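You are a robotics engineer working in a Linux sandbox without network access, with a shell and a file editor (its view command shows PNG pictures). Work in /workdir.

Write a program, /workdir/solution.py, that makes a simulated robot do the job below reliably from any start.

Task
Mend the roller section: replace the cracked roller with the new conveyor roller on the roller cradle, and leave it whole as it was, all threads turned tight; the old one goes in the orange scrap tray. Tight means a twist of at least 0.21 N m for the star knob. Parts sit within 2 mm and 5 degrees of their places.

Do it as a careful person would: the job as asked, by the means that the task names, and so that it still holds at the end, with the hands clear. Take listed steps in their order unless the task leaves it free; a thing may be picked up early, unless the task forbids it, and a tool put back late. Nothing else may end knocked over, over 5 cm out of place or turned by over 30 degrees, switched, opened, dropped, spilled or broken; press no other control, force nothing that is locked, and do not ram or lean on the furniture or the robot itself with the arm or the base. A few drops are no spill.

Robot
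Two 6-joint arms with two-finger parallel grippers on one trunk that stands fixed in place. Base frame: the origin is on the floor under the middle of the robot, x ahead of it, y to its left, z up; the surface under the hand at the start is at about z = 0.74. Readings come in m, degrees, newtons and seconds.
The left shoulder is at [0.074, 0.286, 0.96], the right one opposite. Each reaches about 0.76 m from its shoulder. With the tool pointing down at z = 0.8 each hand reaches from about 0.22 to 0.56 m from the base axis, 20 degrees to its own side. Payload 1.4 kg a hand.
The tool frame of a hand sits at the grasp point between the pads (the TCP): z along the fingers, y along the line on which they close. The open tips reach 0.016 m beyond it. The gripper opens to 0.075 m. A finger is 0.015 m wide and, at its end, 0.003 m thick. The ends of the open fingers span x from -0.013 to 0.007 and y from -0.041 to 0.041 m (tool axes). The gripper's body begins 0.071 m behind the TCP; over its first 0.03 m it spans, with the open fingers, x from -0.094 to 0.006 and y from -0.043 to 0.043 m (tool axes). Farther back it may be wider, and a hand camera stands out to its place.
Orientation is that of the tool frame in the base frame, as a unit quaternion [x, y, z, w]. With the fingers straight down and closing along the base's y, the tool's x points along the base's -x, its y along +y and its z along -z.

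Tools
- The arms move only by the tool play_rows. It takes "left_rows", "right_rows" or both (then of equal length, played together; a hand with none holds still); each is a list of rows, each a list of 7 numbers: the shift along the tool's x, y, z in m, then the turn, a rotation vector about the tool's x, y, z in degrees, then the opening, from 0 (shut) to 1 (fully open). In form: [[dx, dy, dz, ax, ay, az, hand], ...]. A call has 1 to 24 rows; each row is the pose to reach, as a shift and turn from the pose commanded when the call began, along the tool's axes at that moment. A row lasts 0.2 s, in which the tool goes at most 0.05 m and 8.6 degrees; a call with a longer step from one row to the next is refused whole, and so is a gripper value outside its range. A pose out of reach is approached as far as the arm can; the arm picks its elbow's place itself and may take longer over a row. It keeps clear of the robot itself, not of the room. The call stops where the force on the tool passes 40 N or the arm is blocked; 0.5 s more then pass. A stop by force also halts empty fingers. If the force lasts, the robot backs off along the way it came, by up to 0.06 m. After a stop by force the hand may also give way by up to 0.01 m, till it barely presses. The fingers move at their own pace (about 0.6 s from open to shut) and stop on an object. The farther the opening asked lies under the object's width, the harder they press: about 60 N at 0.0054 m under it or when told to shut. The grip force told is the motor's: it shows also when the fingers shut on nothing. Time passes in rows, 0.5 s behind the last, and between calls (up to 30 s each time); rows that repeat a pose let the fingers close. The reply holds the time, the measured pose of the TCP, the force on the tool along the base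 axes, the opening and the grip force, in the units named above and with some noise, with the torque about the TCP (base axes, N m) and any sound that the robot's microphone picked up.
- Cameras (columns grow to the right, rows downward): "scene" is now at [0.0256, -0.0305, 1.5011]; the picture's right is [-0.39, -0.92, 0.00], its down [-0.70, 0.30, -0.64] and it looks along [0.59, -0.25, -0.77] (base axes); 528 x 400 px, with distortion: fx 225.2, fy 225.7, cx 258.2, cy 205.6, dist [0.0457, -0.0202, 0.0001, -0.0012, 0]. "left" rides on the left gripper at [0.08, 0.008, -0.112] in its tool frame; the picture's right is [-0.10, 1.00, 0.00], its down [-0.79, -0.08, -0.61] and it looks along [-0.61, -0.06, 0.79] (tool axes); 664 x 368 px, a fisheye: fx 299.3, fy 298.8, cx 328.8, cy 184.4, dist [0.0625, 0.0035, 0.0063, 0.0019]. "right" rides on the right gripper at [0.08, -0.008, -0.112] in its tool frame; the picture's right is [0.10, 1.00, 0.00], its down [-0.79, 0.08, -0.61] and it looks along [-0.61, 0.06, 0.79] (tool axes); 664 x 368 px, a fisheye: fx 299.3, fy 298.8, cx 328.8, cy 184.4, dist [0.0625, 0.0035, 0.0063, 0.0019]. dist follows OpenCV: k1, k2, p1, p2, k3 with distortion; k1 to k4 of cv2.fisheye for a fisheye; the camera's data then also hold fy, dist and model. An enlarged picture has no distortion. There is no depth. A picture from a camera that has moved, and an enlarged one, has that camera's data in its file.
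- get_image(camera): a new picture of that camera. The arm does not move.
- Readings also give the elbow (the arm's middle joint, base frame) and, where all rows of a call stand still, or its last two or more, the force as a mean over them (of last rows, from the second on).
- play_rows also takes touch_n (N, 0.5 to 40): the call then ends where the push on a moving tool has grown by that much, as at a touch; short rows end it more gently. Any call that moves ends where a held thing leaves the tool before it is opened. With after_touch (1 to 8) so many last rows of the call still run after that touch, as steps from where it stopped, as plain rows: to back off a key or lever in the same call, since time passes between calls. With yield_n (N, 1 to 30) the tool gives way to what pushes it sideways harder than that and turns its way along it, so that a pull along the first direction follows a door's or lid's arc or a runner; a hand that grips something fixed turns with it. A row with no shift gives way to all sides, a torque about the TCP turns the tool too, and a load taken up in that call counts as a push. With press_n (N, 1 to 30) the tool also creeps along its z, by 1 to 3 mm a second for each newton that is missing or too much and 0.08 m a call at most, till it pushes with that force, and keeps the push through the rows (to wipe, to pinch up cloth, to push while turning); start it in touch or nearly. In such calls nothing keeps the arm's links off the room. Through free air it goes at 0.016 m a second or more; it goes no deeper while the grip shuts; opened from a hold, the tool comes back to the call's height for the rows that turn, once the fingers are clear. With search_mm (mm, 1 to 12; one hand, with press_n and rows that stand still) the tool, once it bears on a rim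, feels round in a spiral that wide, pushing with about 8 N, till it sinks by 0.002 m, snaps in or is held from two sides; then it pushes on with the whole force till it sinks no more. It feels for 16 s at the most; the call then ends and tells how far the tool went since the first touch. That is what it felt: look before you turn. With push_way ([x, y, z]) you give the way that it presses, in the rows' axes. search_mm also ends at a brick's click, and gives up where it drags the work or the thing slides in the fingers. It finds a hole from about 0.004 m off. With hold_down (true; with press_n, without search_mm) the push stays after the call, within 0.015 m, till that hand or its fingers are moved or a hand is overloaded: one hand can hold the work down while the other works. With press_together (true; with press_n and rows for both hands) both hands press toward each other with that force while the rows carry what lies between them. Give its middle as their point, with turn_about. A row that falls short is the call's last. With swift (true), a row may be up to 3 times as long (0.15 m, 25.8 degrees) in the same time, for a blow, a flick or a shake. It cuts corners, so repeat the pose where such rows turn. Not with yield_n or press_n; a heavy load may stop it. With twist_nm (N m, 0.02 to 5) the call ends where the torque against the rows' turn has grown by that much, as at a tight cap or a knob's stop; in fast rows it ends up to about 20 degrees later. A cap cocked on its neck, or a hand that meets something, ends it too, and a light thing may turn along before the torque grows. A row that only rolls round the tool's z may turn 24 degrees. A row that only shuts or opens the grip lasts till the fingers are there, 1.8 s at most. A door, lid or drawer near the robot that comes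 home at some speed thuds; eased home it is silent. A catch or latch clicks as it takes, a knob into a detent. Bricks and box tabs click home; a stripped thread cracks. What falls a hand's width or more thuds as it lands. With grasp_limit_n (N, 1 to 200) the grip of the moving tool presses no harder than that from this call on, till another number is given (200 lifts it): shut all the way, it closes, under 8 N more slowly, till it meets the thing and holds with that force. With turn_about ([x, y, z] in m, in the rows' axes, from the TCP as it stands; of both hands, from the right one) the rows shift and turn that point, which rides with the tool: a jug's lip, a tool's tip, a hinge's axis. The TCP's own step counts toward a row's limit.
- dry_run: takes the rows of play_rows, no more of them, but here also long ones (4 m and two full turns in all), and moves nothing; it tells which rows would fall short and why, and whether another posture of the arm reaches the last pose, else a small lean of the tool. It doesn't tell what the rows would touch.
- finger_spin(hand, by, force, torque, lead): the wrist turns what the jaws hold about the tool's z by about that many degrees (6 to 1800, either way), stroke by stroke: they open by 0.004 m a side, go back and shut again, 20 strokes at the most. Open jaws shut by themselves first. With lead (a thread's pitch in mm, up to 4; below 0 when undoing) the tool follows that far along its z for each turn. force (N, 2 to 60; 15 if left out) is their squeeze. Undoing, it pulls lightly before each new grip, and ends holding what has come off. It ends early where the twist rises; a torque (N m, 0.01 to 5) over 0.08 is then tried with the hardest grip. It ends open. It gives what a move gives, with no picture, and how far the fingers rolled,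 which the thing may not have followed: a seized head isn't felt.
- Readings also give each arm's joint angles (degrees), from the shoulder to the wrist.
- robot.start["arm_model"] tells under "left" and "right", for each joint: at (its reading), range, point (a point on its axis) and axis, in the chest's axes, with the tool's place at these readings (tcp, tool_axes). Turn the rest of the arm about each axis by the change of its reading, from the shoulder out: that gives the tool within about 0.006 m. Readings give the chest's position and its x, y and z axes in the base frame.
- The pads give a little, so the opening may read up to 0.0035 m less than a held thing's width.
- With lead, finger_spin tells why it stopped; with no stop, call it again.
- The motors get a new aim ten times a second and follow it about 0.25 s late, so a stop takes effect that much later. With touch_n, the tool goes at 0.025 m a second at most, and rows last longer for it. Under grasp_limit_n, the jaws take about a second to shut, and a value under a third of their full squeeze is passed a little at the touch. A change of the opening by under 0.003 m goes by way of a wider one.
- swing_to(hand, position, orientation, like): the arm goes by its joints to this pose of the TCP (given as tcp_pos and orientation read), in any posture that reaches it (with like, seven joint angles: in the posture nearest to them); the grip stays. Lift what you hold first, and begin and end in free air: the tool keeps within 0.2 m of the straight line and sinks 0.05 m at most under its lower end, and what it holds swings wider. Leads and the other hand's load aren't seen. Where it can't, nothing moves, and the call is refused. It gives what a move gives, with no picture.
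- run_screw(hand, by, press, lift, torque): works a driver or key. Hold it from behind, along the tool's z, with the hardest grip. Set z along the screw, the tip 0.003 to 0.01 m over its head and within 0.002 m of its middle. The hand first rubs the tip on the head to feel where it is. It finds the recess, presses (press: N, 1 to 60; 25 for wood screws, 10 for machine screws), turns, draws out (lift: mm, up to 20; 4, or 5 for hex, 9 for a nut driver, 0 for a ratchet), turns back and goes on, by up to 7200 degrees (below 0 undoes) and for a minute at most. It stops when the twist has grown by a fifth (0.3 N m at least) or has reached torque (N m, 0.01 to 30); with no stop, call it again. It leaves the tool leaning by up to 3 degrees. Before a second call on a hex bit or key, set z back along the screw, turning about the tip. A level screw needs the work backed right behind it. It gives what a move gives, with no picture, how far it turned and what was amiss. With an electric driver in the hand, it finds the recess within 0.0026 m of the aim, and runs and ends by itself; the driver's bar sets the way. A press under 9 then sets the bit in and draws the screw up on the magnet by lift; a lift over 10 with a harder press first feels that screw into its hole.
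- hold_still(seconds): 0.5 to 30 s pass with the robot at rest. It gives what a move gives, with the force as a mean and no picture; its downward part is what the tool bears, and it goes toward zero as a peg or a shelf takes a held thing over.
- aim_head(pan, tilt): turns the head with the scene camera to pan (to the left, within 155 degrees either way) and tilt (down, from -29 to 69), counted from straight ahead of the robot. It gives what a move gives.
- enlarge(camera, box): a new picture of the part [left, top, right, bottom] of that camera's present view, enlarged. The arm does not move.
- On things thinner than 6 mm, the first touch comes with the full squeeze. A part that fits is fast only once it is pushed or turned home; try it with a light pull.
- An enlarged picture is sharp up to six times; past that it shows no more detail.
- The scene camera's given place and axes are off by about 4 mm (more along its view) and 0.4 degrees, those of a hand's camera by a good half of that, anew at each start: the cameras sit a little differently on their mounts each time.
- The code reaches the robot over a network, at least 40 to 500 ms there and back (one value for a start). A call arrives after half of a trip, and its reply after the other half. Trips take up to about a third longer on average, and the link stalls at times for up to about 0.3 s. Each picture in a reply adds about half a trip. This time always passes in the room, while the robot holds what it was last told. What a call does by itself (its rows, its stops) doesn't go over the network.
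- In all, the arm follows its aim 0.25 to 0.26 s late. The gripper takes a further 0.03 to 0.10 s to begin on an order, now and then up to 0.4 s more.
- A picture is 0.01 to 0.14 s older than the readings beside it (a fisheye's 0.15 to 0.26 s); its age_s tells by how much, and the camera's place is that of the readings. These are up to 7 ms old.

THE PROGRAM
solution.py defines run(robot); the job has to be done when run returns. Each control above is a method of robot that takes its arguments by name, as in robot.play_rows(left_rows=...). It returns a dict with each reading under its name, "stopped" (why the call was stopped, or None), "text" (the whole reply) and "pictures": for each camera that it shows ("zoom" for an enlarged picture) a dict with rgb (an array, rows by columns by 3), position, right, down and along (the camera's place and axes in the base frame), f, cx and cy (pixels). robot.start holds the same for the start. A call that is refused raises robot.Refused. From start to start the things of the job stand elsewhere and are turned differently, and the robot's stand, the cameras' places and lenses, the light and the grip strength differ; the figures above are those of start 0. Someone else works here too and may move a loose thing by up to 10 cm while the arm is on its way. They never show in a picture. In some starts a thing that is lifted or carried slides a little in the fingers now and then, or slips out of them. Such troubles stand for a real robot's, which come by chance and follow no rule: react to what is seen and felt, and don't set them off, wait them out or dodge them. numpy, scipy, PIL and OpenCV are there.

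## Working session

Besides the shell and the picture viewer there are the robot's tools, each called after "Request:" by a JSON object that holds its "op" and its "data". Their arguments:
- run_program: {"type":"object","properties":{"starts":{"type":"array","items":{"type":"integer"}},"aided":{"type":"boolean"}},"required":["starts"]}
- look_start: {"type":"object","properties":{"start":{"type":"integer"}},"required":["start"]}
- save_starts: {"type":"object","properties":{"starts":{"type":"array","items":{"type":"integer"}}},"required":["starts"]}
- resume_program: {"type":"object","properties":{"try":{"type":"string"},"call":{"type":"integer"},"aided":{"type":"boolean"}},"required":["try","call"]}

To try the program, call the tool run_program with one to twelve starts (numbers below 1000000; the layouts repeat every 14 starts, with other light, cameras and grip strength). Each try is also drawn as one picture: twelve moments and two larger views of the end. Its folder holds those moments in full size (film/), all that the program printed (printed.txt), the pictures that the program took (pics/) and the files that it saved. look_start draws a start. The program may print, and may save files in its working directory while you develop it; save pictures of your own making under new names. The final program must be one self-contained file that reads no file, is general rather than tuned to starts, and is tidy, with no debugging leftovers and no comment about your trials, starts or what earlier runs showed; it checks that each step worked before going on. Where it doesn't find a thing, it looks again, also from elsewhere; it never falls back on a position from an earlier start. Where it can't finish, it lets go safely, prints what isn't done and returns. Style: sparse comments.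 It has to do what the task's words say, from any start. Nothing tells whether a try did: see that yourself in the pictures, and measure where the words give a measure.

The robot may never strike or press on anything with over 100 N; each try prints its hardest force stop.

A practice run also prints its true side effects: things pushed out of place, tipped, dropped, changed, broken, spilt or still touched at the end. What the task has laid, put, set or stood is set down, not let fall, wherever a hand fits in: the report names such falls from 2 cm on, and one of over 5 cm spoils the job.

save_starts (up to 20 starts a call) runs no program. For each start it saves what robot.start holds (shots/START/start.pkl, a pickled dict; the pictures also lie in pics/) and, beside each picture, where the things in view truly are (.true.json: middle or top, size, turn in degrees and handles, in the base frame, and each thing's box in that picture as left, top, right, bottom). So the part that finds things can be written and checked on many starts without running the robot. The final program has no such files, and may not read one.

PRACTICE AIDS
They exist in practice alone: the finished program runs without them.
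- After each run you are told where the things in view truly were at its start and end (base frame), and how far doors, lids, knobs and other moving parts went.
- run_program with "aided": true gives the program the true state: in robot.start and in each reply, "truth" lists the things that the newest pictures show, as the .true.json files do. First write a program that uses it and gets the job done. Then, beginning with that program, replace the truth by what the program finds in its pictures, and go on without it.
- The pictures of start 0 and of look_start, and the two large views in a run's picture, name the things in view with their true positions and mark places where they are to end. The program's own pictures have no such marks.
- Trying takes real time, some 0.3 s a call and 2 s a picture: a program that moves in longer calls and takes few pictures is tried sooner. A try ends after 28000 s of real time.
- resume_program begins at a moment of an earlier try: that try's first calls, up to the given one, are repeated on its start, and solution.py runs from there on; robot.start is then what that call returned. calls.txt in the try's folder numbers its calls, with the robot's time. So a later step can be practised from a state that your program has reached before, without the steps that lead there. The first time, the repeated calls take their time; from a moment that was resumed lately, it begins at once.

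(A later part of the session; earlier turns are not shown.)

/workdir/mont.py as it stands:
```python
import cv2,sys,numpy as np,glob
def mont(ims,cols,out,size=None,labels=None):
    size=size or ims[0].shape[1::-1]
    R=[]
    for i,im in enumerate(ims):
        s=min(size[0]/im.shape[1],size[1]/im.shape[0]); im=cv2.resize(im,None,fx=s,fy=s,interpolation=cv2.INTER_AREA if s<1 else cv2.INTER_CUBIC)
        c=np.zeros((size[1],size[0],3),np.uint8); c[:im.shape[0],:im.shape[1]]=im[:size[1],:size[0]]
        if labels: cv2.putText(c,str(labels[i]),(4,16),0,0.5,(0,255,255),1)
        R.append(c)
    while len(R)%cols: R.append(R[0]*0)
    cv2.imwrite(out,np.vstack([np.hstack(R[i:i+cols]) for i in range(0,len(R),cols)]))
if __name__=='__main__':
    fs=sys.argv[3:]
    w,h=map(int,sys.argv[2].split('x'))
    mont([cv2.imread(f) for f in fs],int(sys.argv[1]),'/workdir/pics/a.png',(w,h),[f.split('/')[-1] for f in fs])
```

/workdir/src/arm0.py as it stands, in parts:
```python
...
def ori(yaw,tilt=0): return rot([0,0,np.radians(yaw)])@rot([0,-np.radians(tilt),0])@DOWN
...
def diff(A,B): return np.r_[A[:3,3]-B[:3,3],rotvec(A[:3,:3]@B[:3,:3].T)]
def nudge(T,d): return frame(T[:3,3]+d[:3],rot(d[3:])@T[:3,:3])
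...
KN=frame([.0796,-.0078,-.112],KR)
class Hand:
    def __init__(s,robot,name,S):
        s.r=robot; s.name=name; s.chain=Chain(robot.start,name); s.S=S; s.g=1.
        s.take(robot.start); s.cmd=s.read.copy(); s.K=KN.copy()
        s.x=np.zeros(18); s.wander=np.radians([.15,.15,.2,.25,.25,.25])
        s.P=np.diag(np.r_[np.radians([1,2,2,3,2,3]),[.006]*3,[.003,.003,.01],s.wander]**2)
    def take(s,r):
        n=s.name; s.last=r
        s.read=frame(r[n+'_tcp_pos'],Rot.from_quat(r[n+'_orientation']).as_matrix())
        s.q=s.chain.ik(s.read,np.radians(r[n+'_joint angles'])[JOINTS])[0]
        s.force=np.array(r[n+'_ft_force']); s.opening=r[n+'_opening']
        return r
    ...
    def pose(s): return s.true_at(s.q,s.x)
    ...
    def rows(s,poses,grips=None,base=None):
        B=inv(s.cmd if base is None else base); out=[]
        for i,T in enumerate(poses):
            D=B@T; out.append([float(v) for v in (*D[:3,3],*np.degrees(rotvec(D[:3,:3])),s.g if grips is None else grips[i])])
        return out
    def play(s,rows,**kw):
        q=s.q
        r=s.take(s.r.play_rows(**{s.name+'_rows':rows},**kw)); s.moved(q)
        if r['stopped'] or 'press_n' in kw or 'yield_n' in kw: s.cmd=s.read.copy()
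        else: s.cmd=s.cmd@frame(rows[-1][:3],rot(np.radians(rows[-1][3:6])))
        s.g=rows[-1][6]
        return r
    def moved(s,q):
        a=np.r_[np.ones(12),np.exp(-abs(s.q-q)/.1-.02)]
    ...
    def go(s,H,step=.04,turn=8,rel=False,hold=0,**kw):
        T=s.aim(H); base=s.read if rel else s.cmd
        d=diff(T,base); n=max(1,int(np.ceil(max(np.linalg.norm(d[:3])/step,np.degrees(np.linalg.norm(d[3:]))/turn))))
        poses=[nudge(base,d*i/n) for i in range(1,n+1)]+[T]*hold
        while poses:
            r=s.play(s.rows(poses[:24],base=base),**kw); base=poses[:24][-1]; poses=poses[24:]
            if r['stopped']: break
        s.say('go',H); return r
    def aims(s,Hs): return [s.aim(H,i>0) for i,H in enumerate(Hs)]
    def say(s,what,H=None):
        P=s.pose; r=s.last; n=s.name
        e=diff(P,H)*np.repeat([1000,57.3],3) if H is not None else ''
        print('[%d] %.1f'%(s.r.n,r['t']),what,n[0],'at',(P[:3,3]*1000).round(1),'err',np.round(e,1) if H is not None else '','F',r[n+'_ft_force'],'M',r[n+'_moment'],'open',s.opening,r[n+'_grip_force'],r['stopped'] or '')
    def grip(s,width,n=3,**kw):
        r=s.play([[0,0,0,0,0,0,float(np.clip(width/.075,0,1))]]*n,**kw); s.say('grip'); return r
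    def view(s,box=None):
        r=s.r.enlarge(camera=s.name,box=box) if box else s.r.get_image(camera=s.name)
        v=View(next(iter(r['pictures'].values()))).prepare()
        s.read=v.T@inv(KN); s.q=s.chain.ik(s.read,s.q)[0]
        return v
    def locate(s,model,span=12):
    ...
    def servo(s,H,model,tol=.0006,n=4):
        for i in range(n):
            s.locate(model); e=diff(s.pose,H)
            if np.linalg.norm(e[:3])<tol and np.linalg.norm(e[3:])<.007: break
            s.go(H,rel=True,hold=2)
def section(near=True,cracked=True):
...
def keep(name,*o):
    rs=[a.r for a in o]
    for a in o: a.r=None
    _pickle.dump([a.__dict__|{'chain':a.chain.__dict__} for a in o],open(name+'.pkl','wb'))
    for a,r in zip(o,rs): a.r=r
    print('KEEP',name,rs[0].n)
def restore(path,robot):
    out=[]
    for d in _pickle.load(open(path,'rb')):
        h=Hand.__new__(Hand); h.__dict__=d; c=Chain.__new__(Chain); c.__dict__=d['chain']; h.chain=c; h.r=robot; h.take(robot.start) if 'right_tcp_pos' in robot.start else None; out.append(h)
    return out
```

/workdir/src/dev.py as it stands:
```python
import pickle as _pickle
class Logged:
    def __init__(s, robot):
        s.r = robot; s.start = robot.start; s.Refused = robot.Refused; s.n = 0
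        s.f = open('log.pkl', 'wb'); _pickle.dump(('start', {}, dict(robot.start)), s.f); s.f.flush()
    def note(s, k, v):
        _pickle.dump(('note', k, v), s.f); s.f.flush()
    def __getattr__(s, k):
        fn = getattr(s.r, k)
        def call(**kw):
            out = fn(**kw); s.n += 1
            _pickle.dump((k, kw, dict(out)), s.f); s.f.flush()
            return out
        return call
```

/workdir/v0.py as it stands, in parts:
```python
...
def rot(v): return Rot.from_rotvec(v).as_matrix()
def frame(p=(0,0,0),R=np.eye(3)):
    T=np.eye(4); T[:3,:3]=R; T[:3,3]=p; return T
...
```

View /workdir/pics/a.png

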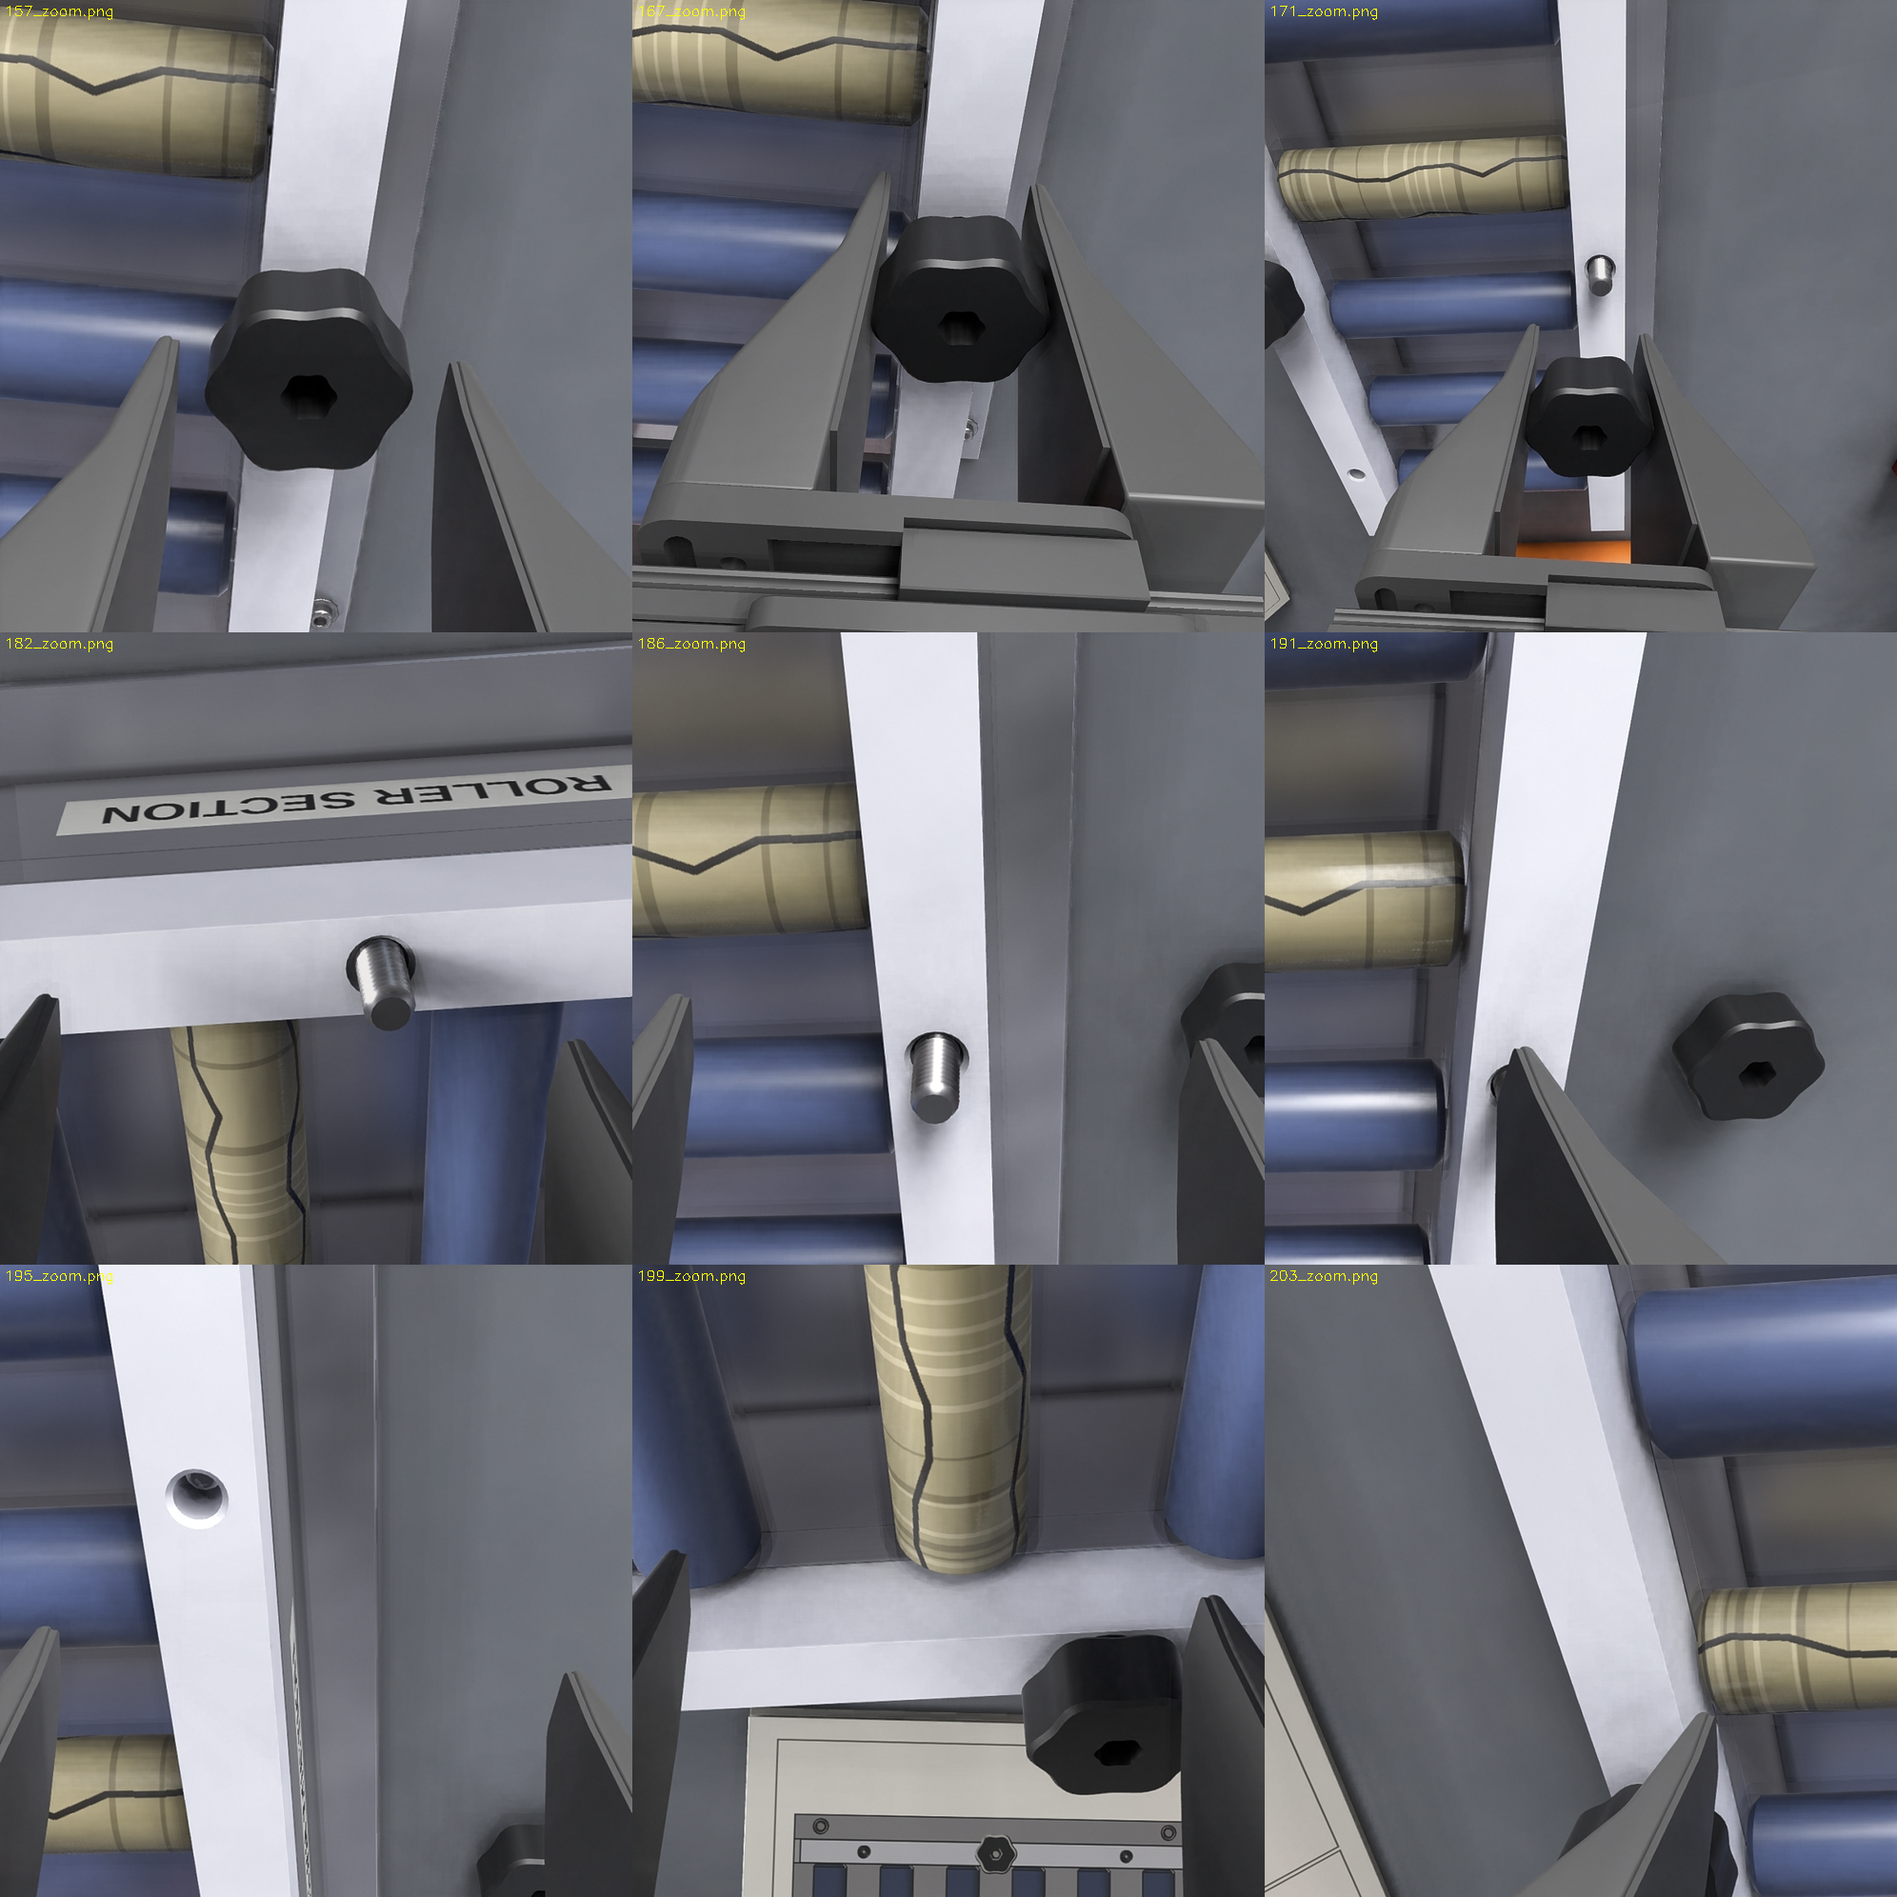

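```bash
cd /workdir; python3 - <<'E'
s=open('src/arm0.py').read()
s=s.replace("h.take(robot.start) if 'right_tcp_pos' in robot.start else None; out","h.take(robot.start if 'right_tcp_pos' in robot.start else robot.hold_still(seconds=.5)); h.cmd=h.read.copy(); out")
s=s.replace("""        s.g=rows[-1][6]
""","""        s.g=rows[-1][6]
        if s.free: s.cmd=nudge(s.cmd,.15*diff(s.read,s.cmd))
""").replace("s.S=S; s.g=1.","s.S=S; s.g=1.; s.free=True")
open('src/arm0.py','w').write(s)
E
cat > src/x2.py <<'E'
def run(robot):
    robot=Logged(robot); S=frame([.515,-.15,.79])
    L=Hand(robot,'left',S); A=Hand(robot,'right',S)
    A.K=frame([.0045,-.0036,-.008])@KN
    L.go(frame([-.26,.55,.2],ori(0)))
    m=section()
    A.go(frame([-.06,0,.11],ori(0)),hold=2); A.locate(m,30)
    A.go(frame([-.06,0,.08],ori(60)),hold=2); A.locate(m)
    A.g=.045/.075
    A.go(frame([-.06,0,.07],ori(-90)),hold=2); A.locate(m)
    z=.038
    def sweep(a,b,z0,z1,step,hold=0,**kw):
        n=int(np.ceil(abs(b-a)/step)); Hs=[frame([-.06,0,z0+(z1-z0)*min(1,i/3)],ori(a+(b-a)*i/n)) for i in range(1,n+1)]; Hs+=Hs[-1:]*hold
        r=A.play(A.rows(A.aims(Hs)),**kw); A.say('sweep',Hs[-1]); return r
    A.go(frame([-.06,0,z],ori(-90)),step=.01)
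    for i in range(16):
        if i%4==0: A.servo(frame([-.06,0,z],ori(-90)),m,.001,2)
        A.free=False
        A.grip(0,1,grasp_limit_n=200 if i==0 else 25)
        z0=A.pose[2,3]
        sweep(-90,120,z,z+.010,15,hold=1,swift=True); z+=.00058
        if A.pose[2,3]-z0>.005:
            break
        A.go(frame([-.06,0,z],ori(120)))
        A.grip(.045,1); A.free=True
        sweep(120,-90,z,z,22,swift=True)
    print('strokes',i+1)
    A.go(frame([-.06,0,.07],ori(120)),step=.01); A.free=True
    A.go(frame([-.2,0.05,.07],ori(0))); 
    A.go(frame([-.2,0.05,-.02],ori(0)),step=.02)
    A.go(frame([-.2,0.05,-.045],ori(0)),step=.005,touch_n=3)
    A.grip(.045,1,grasp_limit_n=200)
    A.go(frame([-.2,0.05,.06],ori(0)),step=.02)
    A.go(frame([-.06,0,.06],ori(90))); A.servo(frame([-.06,0,.06],ori(90)),m,.001,2)
    H=frame([-.06,0,.021],ori(90)); A.go(H,step=.01,hold=1); A.servo(H,m,.001,3)
    A.grip(0,2); A.locate(m); A.view([210,100,450,300])
    A.go(frame([-.06,0,.075],ori(90)),step=.005,hold=1); m=section(False); A.locate(m); A.view([180,0,480,300])
    A.go(frame([-.15,0,.075],ori(90)),step=.02)
    A.go(frame([-.15,0,-.015],ori(90)),step=.02)
    A.go(frame([-.15,0,-.045],ori(90)),step=.005,touch_n=4)
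    A.grip(.04,1)
    A.go(frame([-.15,0,.06],ori(90)),step=.02)
    for p,yaw,tilt,box in [([-.06,-.0254,.03],0,0,[250,40,420,180]),([-.07,-.01,.03],90,0,[250,20,420,180]),([-.02,-.0254,.03],90,0,[330,40,500,200]),([-.07,-.09,.03],90,0,[250,60,420,200]),([.03,-.0254,.03],0,25,[250,60,420,200]),([.0,-.0254,.03],90,0,[150,40,320,180])]:
        A.g=1; A.go(frame([*p[:2],.055],ori(yaw,tilt)),hold=2); A.locate(m); A.view(box); robot.note('cam',A.pose@A.K)
    A.go(frame([-.0,-.0254,.06],ori(0)),hold=1)
    keep('k',L,A)
    H=frame([-.015,-.0254,.0],ori(0)); A.grip(.04,1); A.go(H,step=.01); A.servo(H,m,.001,3)
    A.grip(0,1,grasp_limit_n=20); A.free=False; A.view([210,100,450,300])
    piv=np.array([.051,-.0254,-.005])
    for a in (3,6,9,12,15,18,21):
        Q=frame(piv)@frame(R=rot(Y*np.radians(a)))@frame(-piv)
        A.go(Q@H,turn=2,hold=1); A.locate(section(False,False))
    A.view([210,40,450,300])
    for d in (.005,.01,.015,.02,.03):
        A.go(Q@frame([-d,0,0])@H,step=.005,hold=1); A.locate(section(False,False))
    A.view([210,40,450,300])
E
cat src/dev.py v0.py src/arm0.py src/x2.py > solution.py
```

```text
(no output)
```

Request:
{"op": "run_program", "data": {"starts": [1], "aided": true}}

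```text
start 1: the program ran to its end; ended at 239 s after 151 calls; force stops 2, the hardest at 127 N; side effects: section cracked is still touched; picture: runs/011_start1/film.png
truly, at the start (base frame, m): conveyor roller middle [0.515, -0.023, 0.785], turned -90.0 degrees; conveyor roller middle [0.515, -0.074, 0.785], turned -90.0 degrees; conveyor roller middle [0.515, -0.125, 0.785], turned -90.0 degrees; conveyor roller middle [0.662, -0.376, 0.752], turned -171.0 degrees; conveyor roller middle [0.515, -0.226, 0.785], turned -90.0 degrees; conveyor roller middle [0.515, -0.277, 0.785], turned -90.0 degrees; guide rail middle [0.455, -0.15, 0.8], turned -90.0 degrees; guide rail middle [0.575, -0.15, 0.8], turned -90.0 degrees; star knob middle [0.455, -0.15, 0.82], turned -90.0 degrees; star knob middle [0.575, -0.15, 0.82], turned -90.0 degrees; cracked roller middle [0.515, -0.175, 0.785], turned -90.0 degrees; orange scrap tray top [0.515, 0.16, 0.744], turned -90.0 degrees; bearing box middle [0.24, 0.01, 0.757], turned -95.0 degrees; photo eye box middle [0.28, -0.41, 0.755], turned -98.0 degrees; scrap tray middle [0.515, 0.16, 0.757], turned -90.0 degrees; roller cradle middle [0.515, -0.45, 0.749], turned -90.0 degrees
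truly, at the end (base frame, m): conveyor roller middle [0.515, -0.023, 0.785], turned -90.0 degrees; conveyor roller middle [0.515, -0.074, 0.785], turned -90.0 degrees; conveyor roller middle [0.515, -0.125, 0.785], turned -90.0 degrees; conveyor roller middle [0.662, -0.376, 0.752], turned -171.0 degrees; conveyor roller middle [0.515, -0.226, 0.785], turned -90.0 degrees; conveyor roller middle [0.515, -0.277, 0.785], turned -90.0 degrees; guide rail middle [0.368, -0.15, 0.75], turned -90.0 degrees; guide rail middle [0.575, -0.15, 0.8], turned -90.0 degrees; star knob middle [0.32, -0.1, 0.75], turned -73.0 degrees; star knob middle [0.575, -0.15, 0.82], turned -97.0 degrees; cracked roller middle [0.515, -0.174, 0.796], turned -91.0 degrees; orange scrap tray top [0.515, 0.16, 0.744], turned -90.0 degrees; roller cradle middle [0.515, -0.45, 0.749], turned -90.0 degrees; leaflet middle [0.799, -0.046, 0.873], turned -97.0 degrees; bearing box middle [0.24, 0.01, 0.757], turned -95.0 degrees; photo eye box middle [0.28, -0.41, 0.755], turned -98.0 degrees
 17.6 
  locate good 0.72 innov [-0.7 -2.   1.1 -0.8 -0.1 -0.5] pose [ -7.4 -22.1  15.8]
unreachable [-0.0115 -0.0254  0.0169] 0.04786599934220222
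[134] 219.2 go r at [ -3.6 -22.2  14.6] err [ 7.9  3.2 -2.3  1.6 -9.9 -1.7] F [-0.9, 0.3, -0.1] M [-0.05, 0.01, -0.11] open 0.0243 16.9 
  locate good 0.74 innov [-4.  -0.5  0.7 -0.4  0.4 -0. ] pose [ -6.5 -22.6  14.9]
unreachable [-0.0102 -0.0254  0.0202] 0.05427467537965666
[136] 221.2 go r at [ -8.3 -23.5  14.1] err [  1.9   1.9  -6.1   1.9 -12.2  -1.6] F [1.1, 1.2, -0.2] M [-0.03, 0.02, -0.06] open 0.0242 16.5 
  locate good 0.72 innov [ 0.7  0.7  0.5 -0.2 -0.3 -0.1] pose [ -7.  -22.8  14.4]
unreachable [-0.0088 -0.0254  0.0233] 0.07295914900972213
[138] 223.8 go r at [ -5.1 -22.5  15. ] err [  3.7   2.9  -8.4   2.7 -15.4  -1.6] F [-0.8, -0.3, 0.5] M [-0.02, -0.01, -0.06] open 0.0242 16.5 
  locate good 0.74 innov [-2.3 -0.3  0.7 -0.   0.1 -0.1] pose [ -6.6 -22.9  14.6]
unreachable [-0.0135 -0.0254  0.0251] 0.0682563012552983
[141] 226.9 go r at [ -9.  -23.1  14. ] err [  4.4   2.3 -11.1   2.7 -15.3  -1.4] F [1.4, -0.3, 0.0] M [-0.02, 0.0, -0.01] open 0.0242 16.6 
  locate good 0.73 innov [ 1.2  0.   0.3  0.  -0.3 -0. ] pose [ -7.  -23.2  13.8]
unreachable [-0.0182 -0.0254  0.0269] 0.0754812872443628
[143] 229.6 go r at [ -8.9 -22.4  12.3] err [  9.3   3.  -14.6   2.5 -14.6  -1.4] F [-1.4, -0.3, -1.3] M [-0.04, 0.16, -0.09] open 0.0242 16.2 
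  locate good 0.73 innov [-1.3 -1.6 -0.4 -0.1  0.2 -0.1] pose [ -6.7 -22.9  14.2]
unreachable [-0.0228 -0.0254  0.0287] 0.06945314055017095
[145] 232.5 go r at [ -9.4 -23.8  13.8] err [ 13.4   1.6 -14.8   2.7 -15.6  -1.6] F [-2.8, -1.3, -2.0] M [0.01, 0.08, -0.03] open 0.0242 16.4 
  locate good 0.74 innov [ 1.7  0.5  0.6 -0.  -0.4  0. ] pose [ -7.1 -23.3  14.2]
unreachable [-0.0275 -0.0254  0.0305] 0.07747022054255542
[147] 235.6 go r at [ -6.7 -24.    7.2] err [ 20.8   1.4 -23.3   2.4 -14.8  -0.2] F [-4.4, -0.7, 3.5] M [0.1, -0.75, 0.03] open 0.0243 16.8 stopped in row 8 (right hand): the force on the tool passed its limit at 45 N (the readings are from after the stop); the commanded pose is now the measured one
  locate good 0.71 innov [-1.3 -0.4  0.4  0.  -0.3  0. ] pose [ -4.2 -23.4  11.4]
unreachable [-0.0368 -0.0254  0.0341] 0.0884472498901091
[149] 237.7 go r at [ -5.7 -21.7  13.3] err [ 31.1   3.7 -20.8   2.7 -15.4  -0.7] F [1.4, 0.1, -0.4] M [-0.03, 0.05, -0.04] open 0.0242 16.9 
  locate good 0.73 innov [ 0.3 -1.4 -0.  -0.1 -0.2 -0.2] pose [ -4.6 -23.   13.2]
```

```bash
cd /workdir; d=$(ls -d runs/* | tail -1); echo $d; grep -B1 -A1 'sweep' $d/printed.txt | grep -v "open 0.04\|^--" | head -50; python3 mont.py 3 664x664 $(ls $d/pics/*_zoom.png | head -9)
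```

```text
runs/011_start1
[13] 22.4 grip r at [-59.4  -0.1  37.9] err  F [0.0, -1.1, 0.5] M [0.03, -0.25, 0.0] open 0.0309 52.0 
[14] 26.2 sweep r at [-59.3  -1.5  40.4] err [ 0.7 -1.5 -7.6 -0.4 -0.  -0.5] F [1.7, 0.9, -1.8] M [-0.04, -0.12, -0.06] open 0.0309 51.2 
[15] 27.2 go r at [-59.4  -1.1  39.3] err [ 0.6 -1.1  0.7 -0.4 -0.  -0.5] F [0.4, 0.8, 1.7] M [0.08, 0.0, -0.02] open 0.0309 52.3 
[18] 32.6 grip r at [-59.6  -0.1  36.6] err  F [1.1, -0.2, 0.3] M [-0.06, 0.21, 0.04] open 0.0312 23.3 
[19] 36.4 sweep r at [-60.7   0.1  39.1] err [-0.7  0.1 -9.5  0.1  0.5 -0.3] F [0.3, -0.1, -2.7] M [-0.01, -0.03, -0.06] open 0.0312 23.2 
[20] 37.3 go r at [-59.9  -0.1  38.2] err [ 0.1 -0.1 -1.   0.2  0.3 -0.4] F [1.0, 0.9, 4.2] M [-0.05, 0.18, -0.02] open 0.0312 23.6 
[23] 43.0 grip r at [-59.3   0.6  37.1] err  F [1.3, 0.2, -0.8] M [-0.01, 0.28, 0.07] open 0.031 23.4 
[24] 46.8 sweep r at [-60.   -0.7  39.7] err [ 0.  -0.7 -9.5  0.1  0.4 -0.2] F [3.4, 0.0, -2.6] M [0.0, -0.03, -0.03] open 0.031 23.4 
[25] 47.8 go r at [-59.5  -0.3  38.5] err [ 0.5 -0.3 -1.3  0.1  0.2 -0.2] F [-0.7, -0.2, 1.8] M [0.07, -0.01, 0.0] open 0.031 23.5 
[28] 53.2 grip r at [-59.3  -0.1  38.4] err  F [1.6, -0.2, 0.2] M [-0.02, 0.08, 0.04] open 0.0308 23.9 
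[29] 57.0 sweep r at [-60.4  -1.2  40.7] err [-0.4 -1.2 -9.   0.1  0.8 -0.3] F [0.0, -0.9, -2.2] M [0.01, -0.02, -0.04] open 0.0308 23.3 
[30] 57.9 go r at [-59.5  -0.7  39.7] err [ 0.5 -0.7 -0.6  0.1  0.6 -0.3] F [0.8, 1.0, 3.0] M [-0.01, 0.12, -0.01] open 0.0308 23.5 
  locate good 0.84 innov [-0.6 -0.1 -1.2 -0.3  0.1  0.1] pose [-61.    0.2  38. ]
[36] 66.0 grip r at [-59.9   0.3  42.3] err  F [0.5, 0.8, -0.3] M [-0.02, -0.03, 0.02] open 0.0314 23.4 
[37] 69.8 sweep r at [-59.9  -0.9  44.6] err [ 0.1 -0.9 -5.7 -0.1  0.4 -0.4] F [1.0, 0.0, -2.6] M [-0.05, -0.06, -0.05] open 0.0309 22.5 
[38] 70.8 go r at [-59.4  -0.4  44.3] err [ 0.6 -0.4  3.4 -0.2  0.1 -0.5] F [1.2, -0.2, 4.2] M [0.09, 0.08, -0.01] open 0.0309 22.6 
[41] 76.5 grip r at [-59.6   0.3  40.4] err  F [0.7, -0.4, -0.1] M [0.02, 0.13, 0.01] open 0.0308 23.7 
[42] 80.3 sweep r at [-59.8  -0.5  43.2] err [ 0.2 -0.5 -7.7 -0.1  0.1  0. ] F [2.0, 0.4, -3.3] M [-0.07, 0.09, 0.0] open 0.0308 23.2 
[43] 81.2 go r at [-59.2  -1.   42.3] err [ 0.8 -1.   0.8 -0.3 -0.  -0.1] F [1.4, 0.9, 3.0] M [0.0, 0.13, 0.02] open 0.0308 23.2 
[46] 86.8 grip r at [-59.5   1.   41.4] err  F [0.1, -1.2, 0.9] M [0.01, 0.01, -0.01] open 0.0313 24.1 
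[47] 90.7 sweep r at [-59.4  -1.2  44. ] err [ 0.6 -1.2 -7.4 -0.1  0.3 -0.6] F [3.3, 0.9, -3.0] M [-0.13, 0.17, -0.02] open 0.0312 23.4 
[48] 91.7 go r at [-59.1  -1.7  42.9] err [ 0.9 -1.7  0.9 -0.1  0.1 -0.5] F [1.2, 0.7, 4.2] M [-0.02, 0.24, -0.05] open 0.0312 23.5 
[51] 97.2 grip r at [-59.3   0.6  41.4] err  F [0.2, 0.1, 0.6] M [0.01, 0.0, 0.0] open 0.031 24.0 
[52] 100.9 sweep r at [-59.6  -1.   43.8] err [ 0.4 -1.  -8.2  0.   0.5 -0.5] F [1.6, 1.1, -3.2] M [-0.06, 0.03, -0.03] open 0.0309 23.4 
[53] 101.9 go r at [-59.1  -1.1  42.7] err [ 0.9 -1.1  0.1 -0.   0.4 -0.5] F [1.1, -0.6, 3.4] M [-0.02, 0.15, -0.04] open 0.0309 23.6 
  locate good 0.81 innov [-0.5 -0.8 -0.7 -0.1  0.1 -0.1] pose [-59.8  -0.3  41. ]
[59] 109.8 grip r at [-60.3  -0.2  42.8] err  F [0.5, -0.4, 0.1] M [0.03, 0.12, 0.04] open 0.0309 23.2 
[60] 113.6 sweep r at [-60.5  -0.3  45.3] err [-0.5 -0.3 -7.3 -0.2  0.5 -0.5] F [1.8, 0.3, -1.4] M [-0.01, 0.02, -0.03] open 0.0308 23.3 
[61] 114.5 go r at [-60.    0.1  44.7] err [ 0.   0.1  1.5 -0.1  0.4 -0.5] F [0.3, 0.3, 3.5] M [0.0, 0.17, 0.08] open 0.0308 23.2 
[64] 119.9 grip r at [-59.6   0.3  43. ] err  F [-0.5, -0.3, -0.6] M [0.01, -0.15, -0.01] open 0.0307 23.5 
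[65] 123.8 sweep r at [-60.1  -0.5  45.9] err [-0.1 -0.5 -7.3  0.   0.3 -0.3] F [1.8, 0.4, 0.1] M [-0.07, 0.19, 0.03] open 0.0305 22.9 
[66] 124.7 go r at [-59.7  -0.5  45. ] err [ 0.3 -0.5  1.2  0.1  0.3 -0.3] F [1.7, 1.0, 3.2] M [0.02, 0.11, 0.02] open 0.0304 23.1 
[69] 130.3 grip r at [-59.7   0.1  43.7] err  F [-0.5, 0.1, 0.1] M [-0.04, 0.09, 0.04] open 0.0305 23.9 
[70] 134.1 sweep r at [-60.4   0.3  52.5] err [-0.4  0.3 -1.3 -0.2  0.3 -0.1] F [-0.8, -0.3, 0.8] M [0.0, 0.0, 0.02] open 0.0305 23.5 
strokes 11
```

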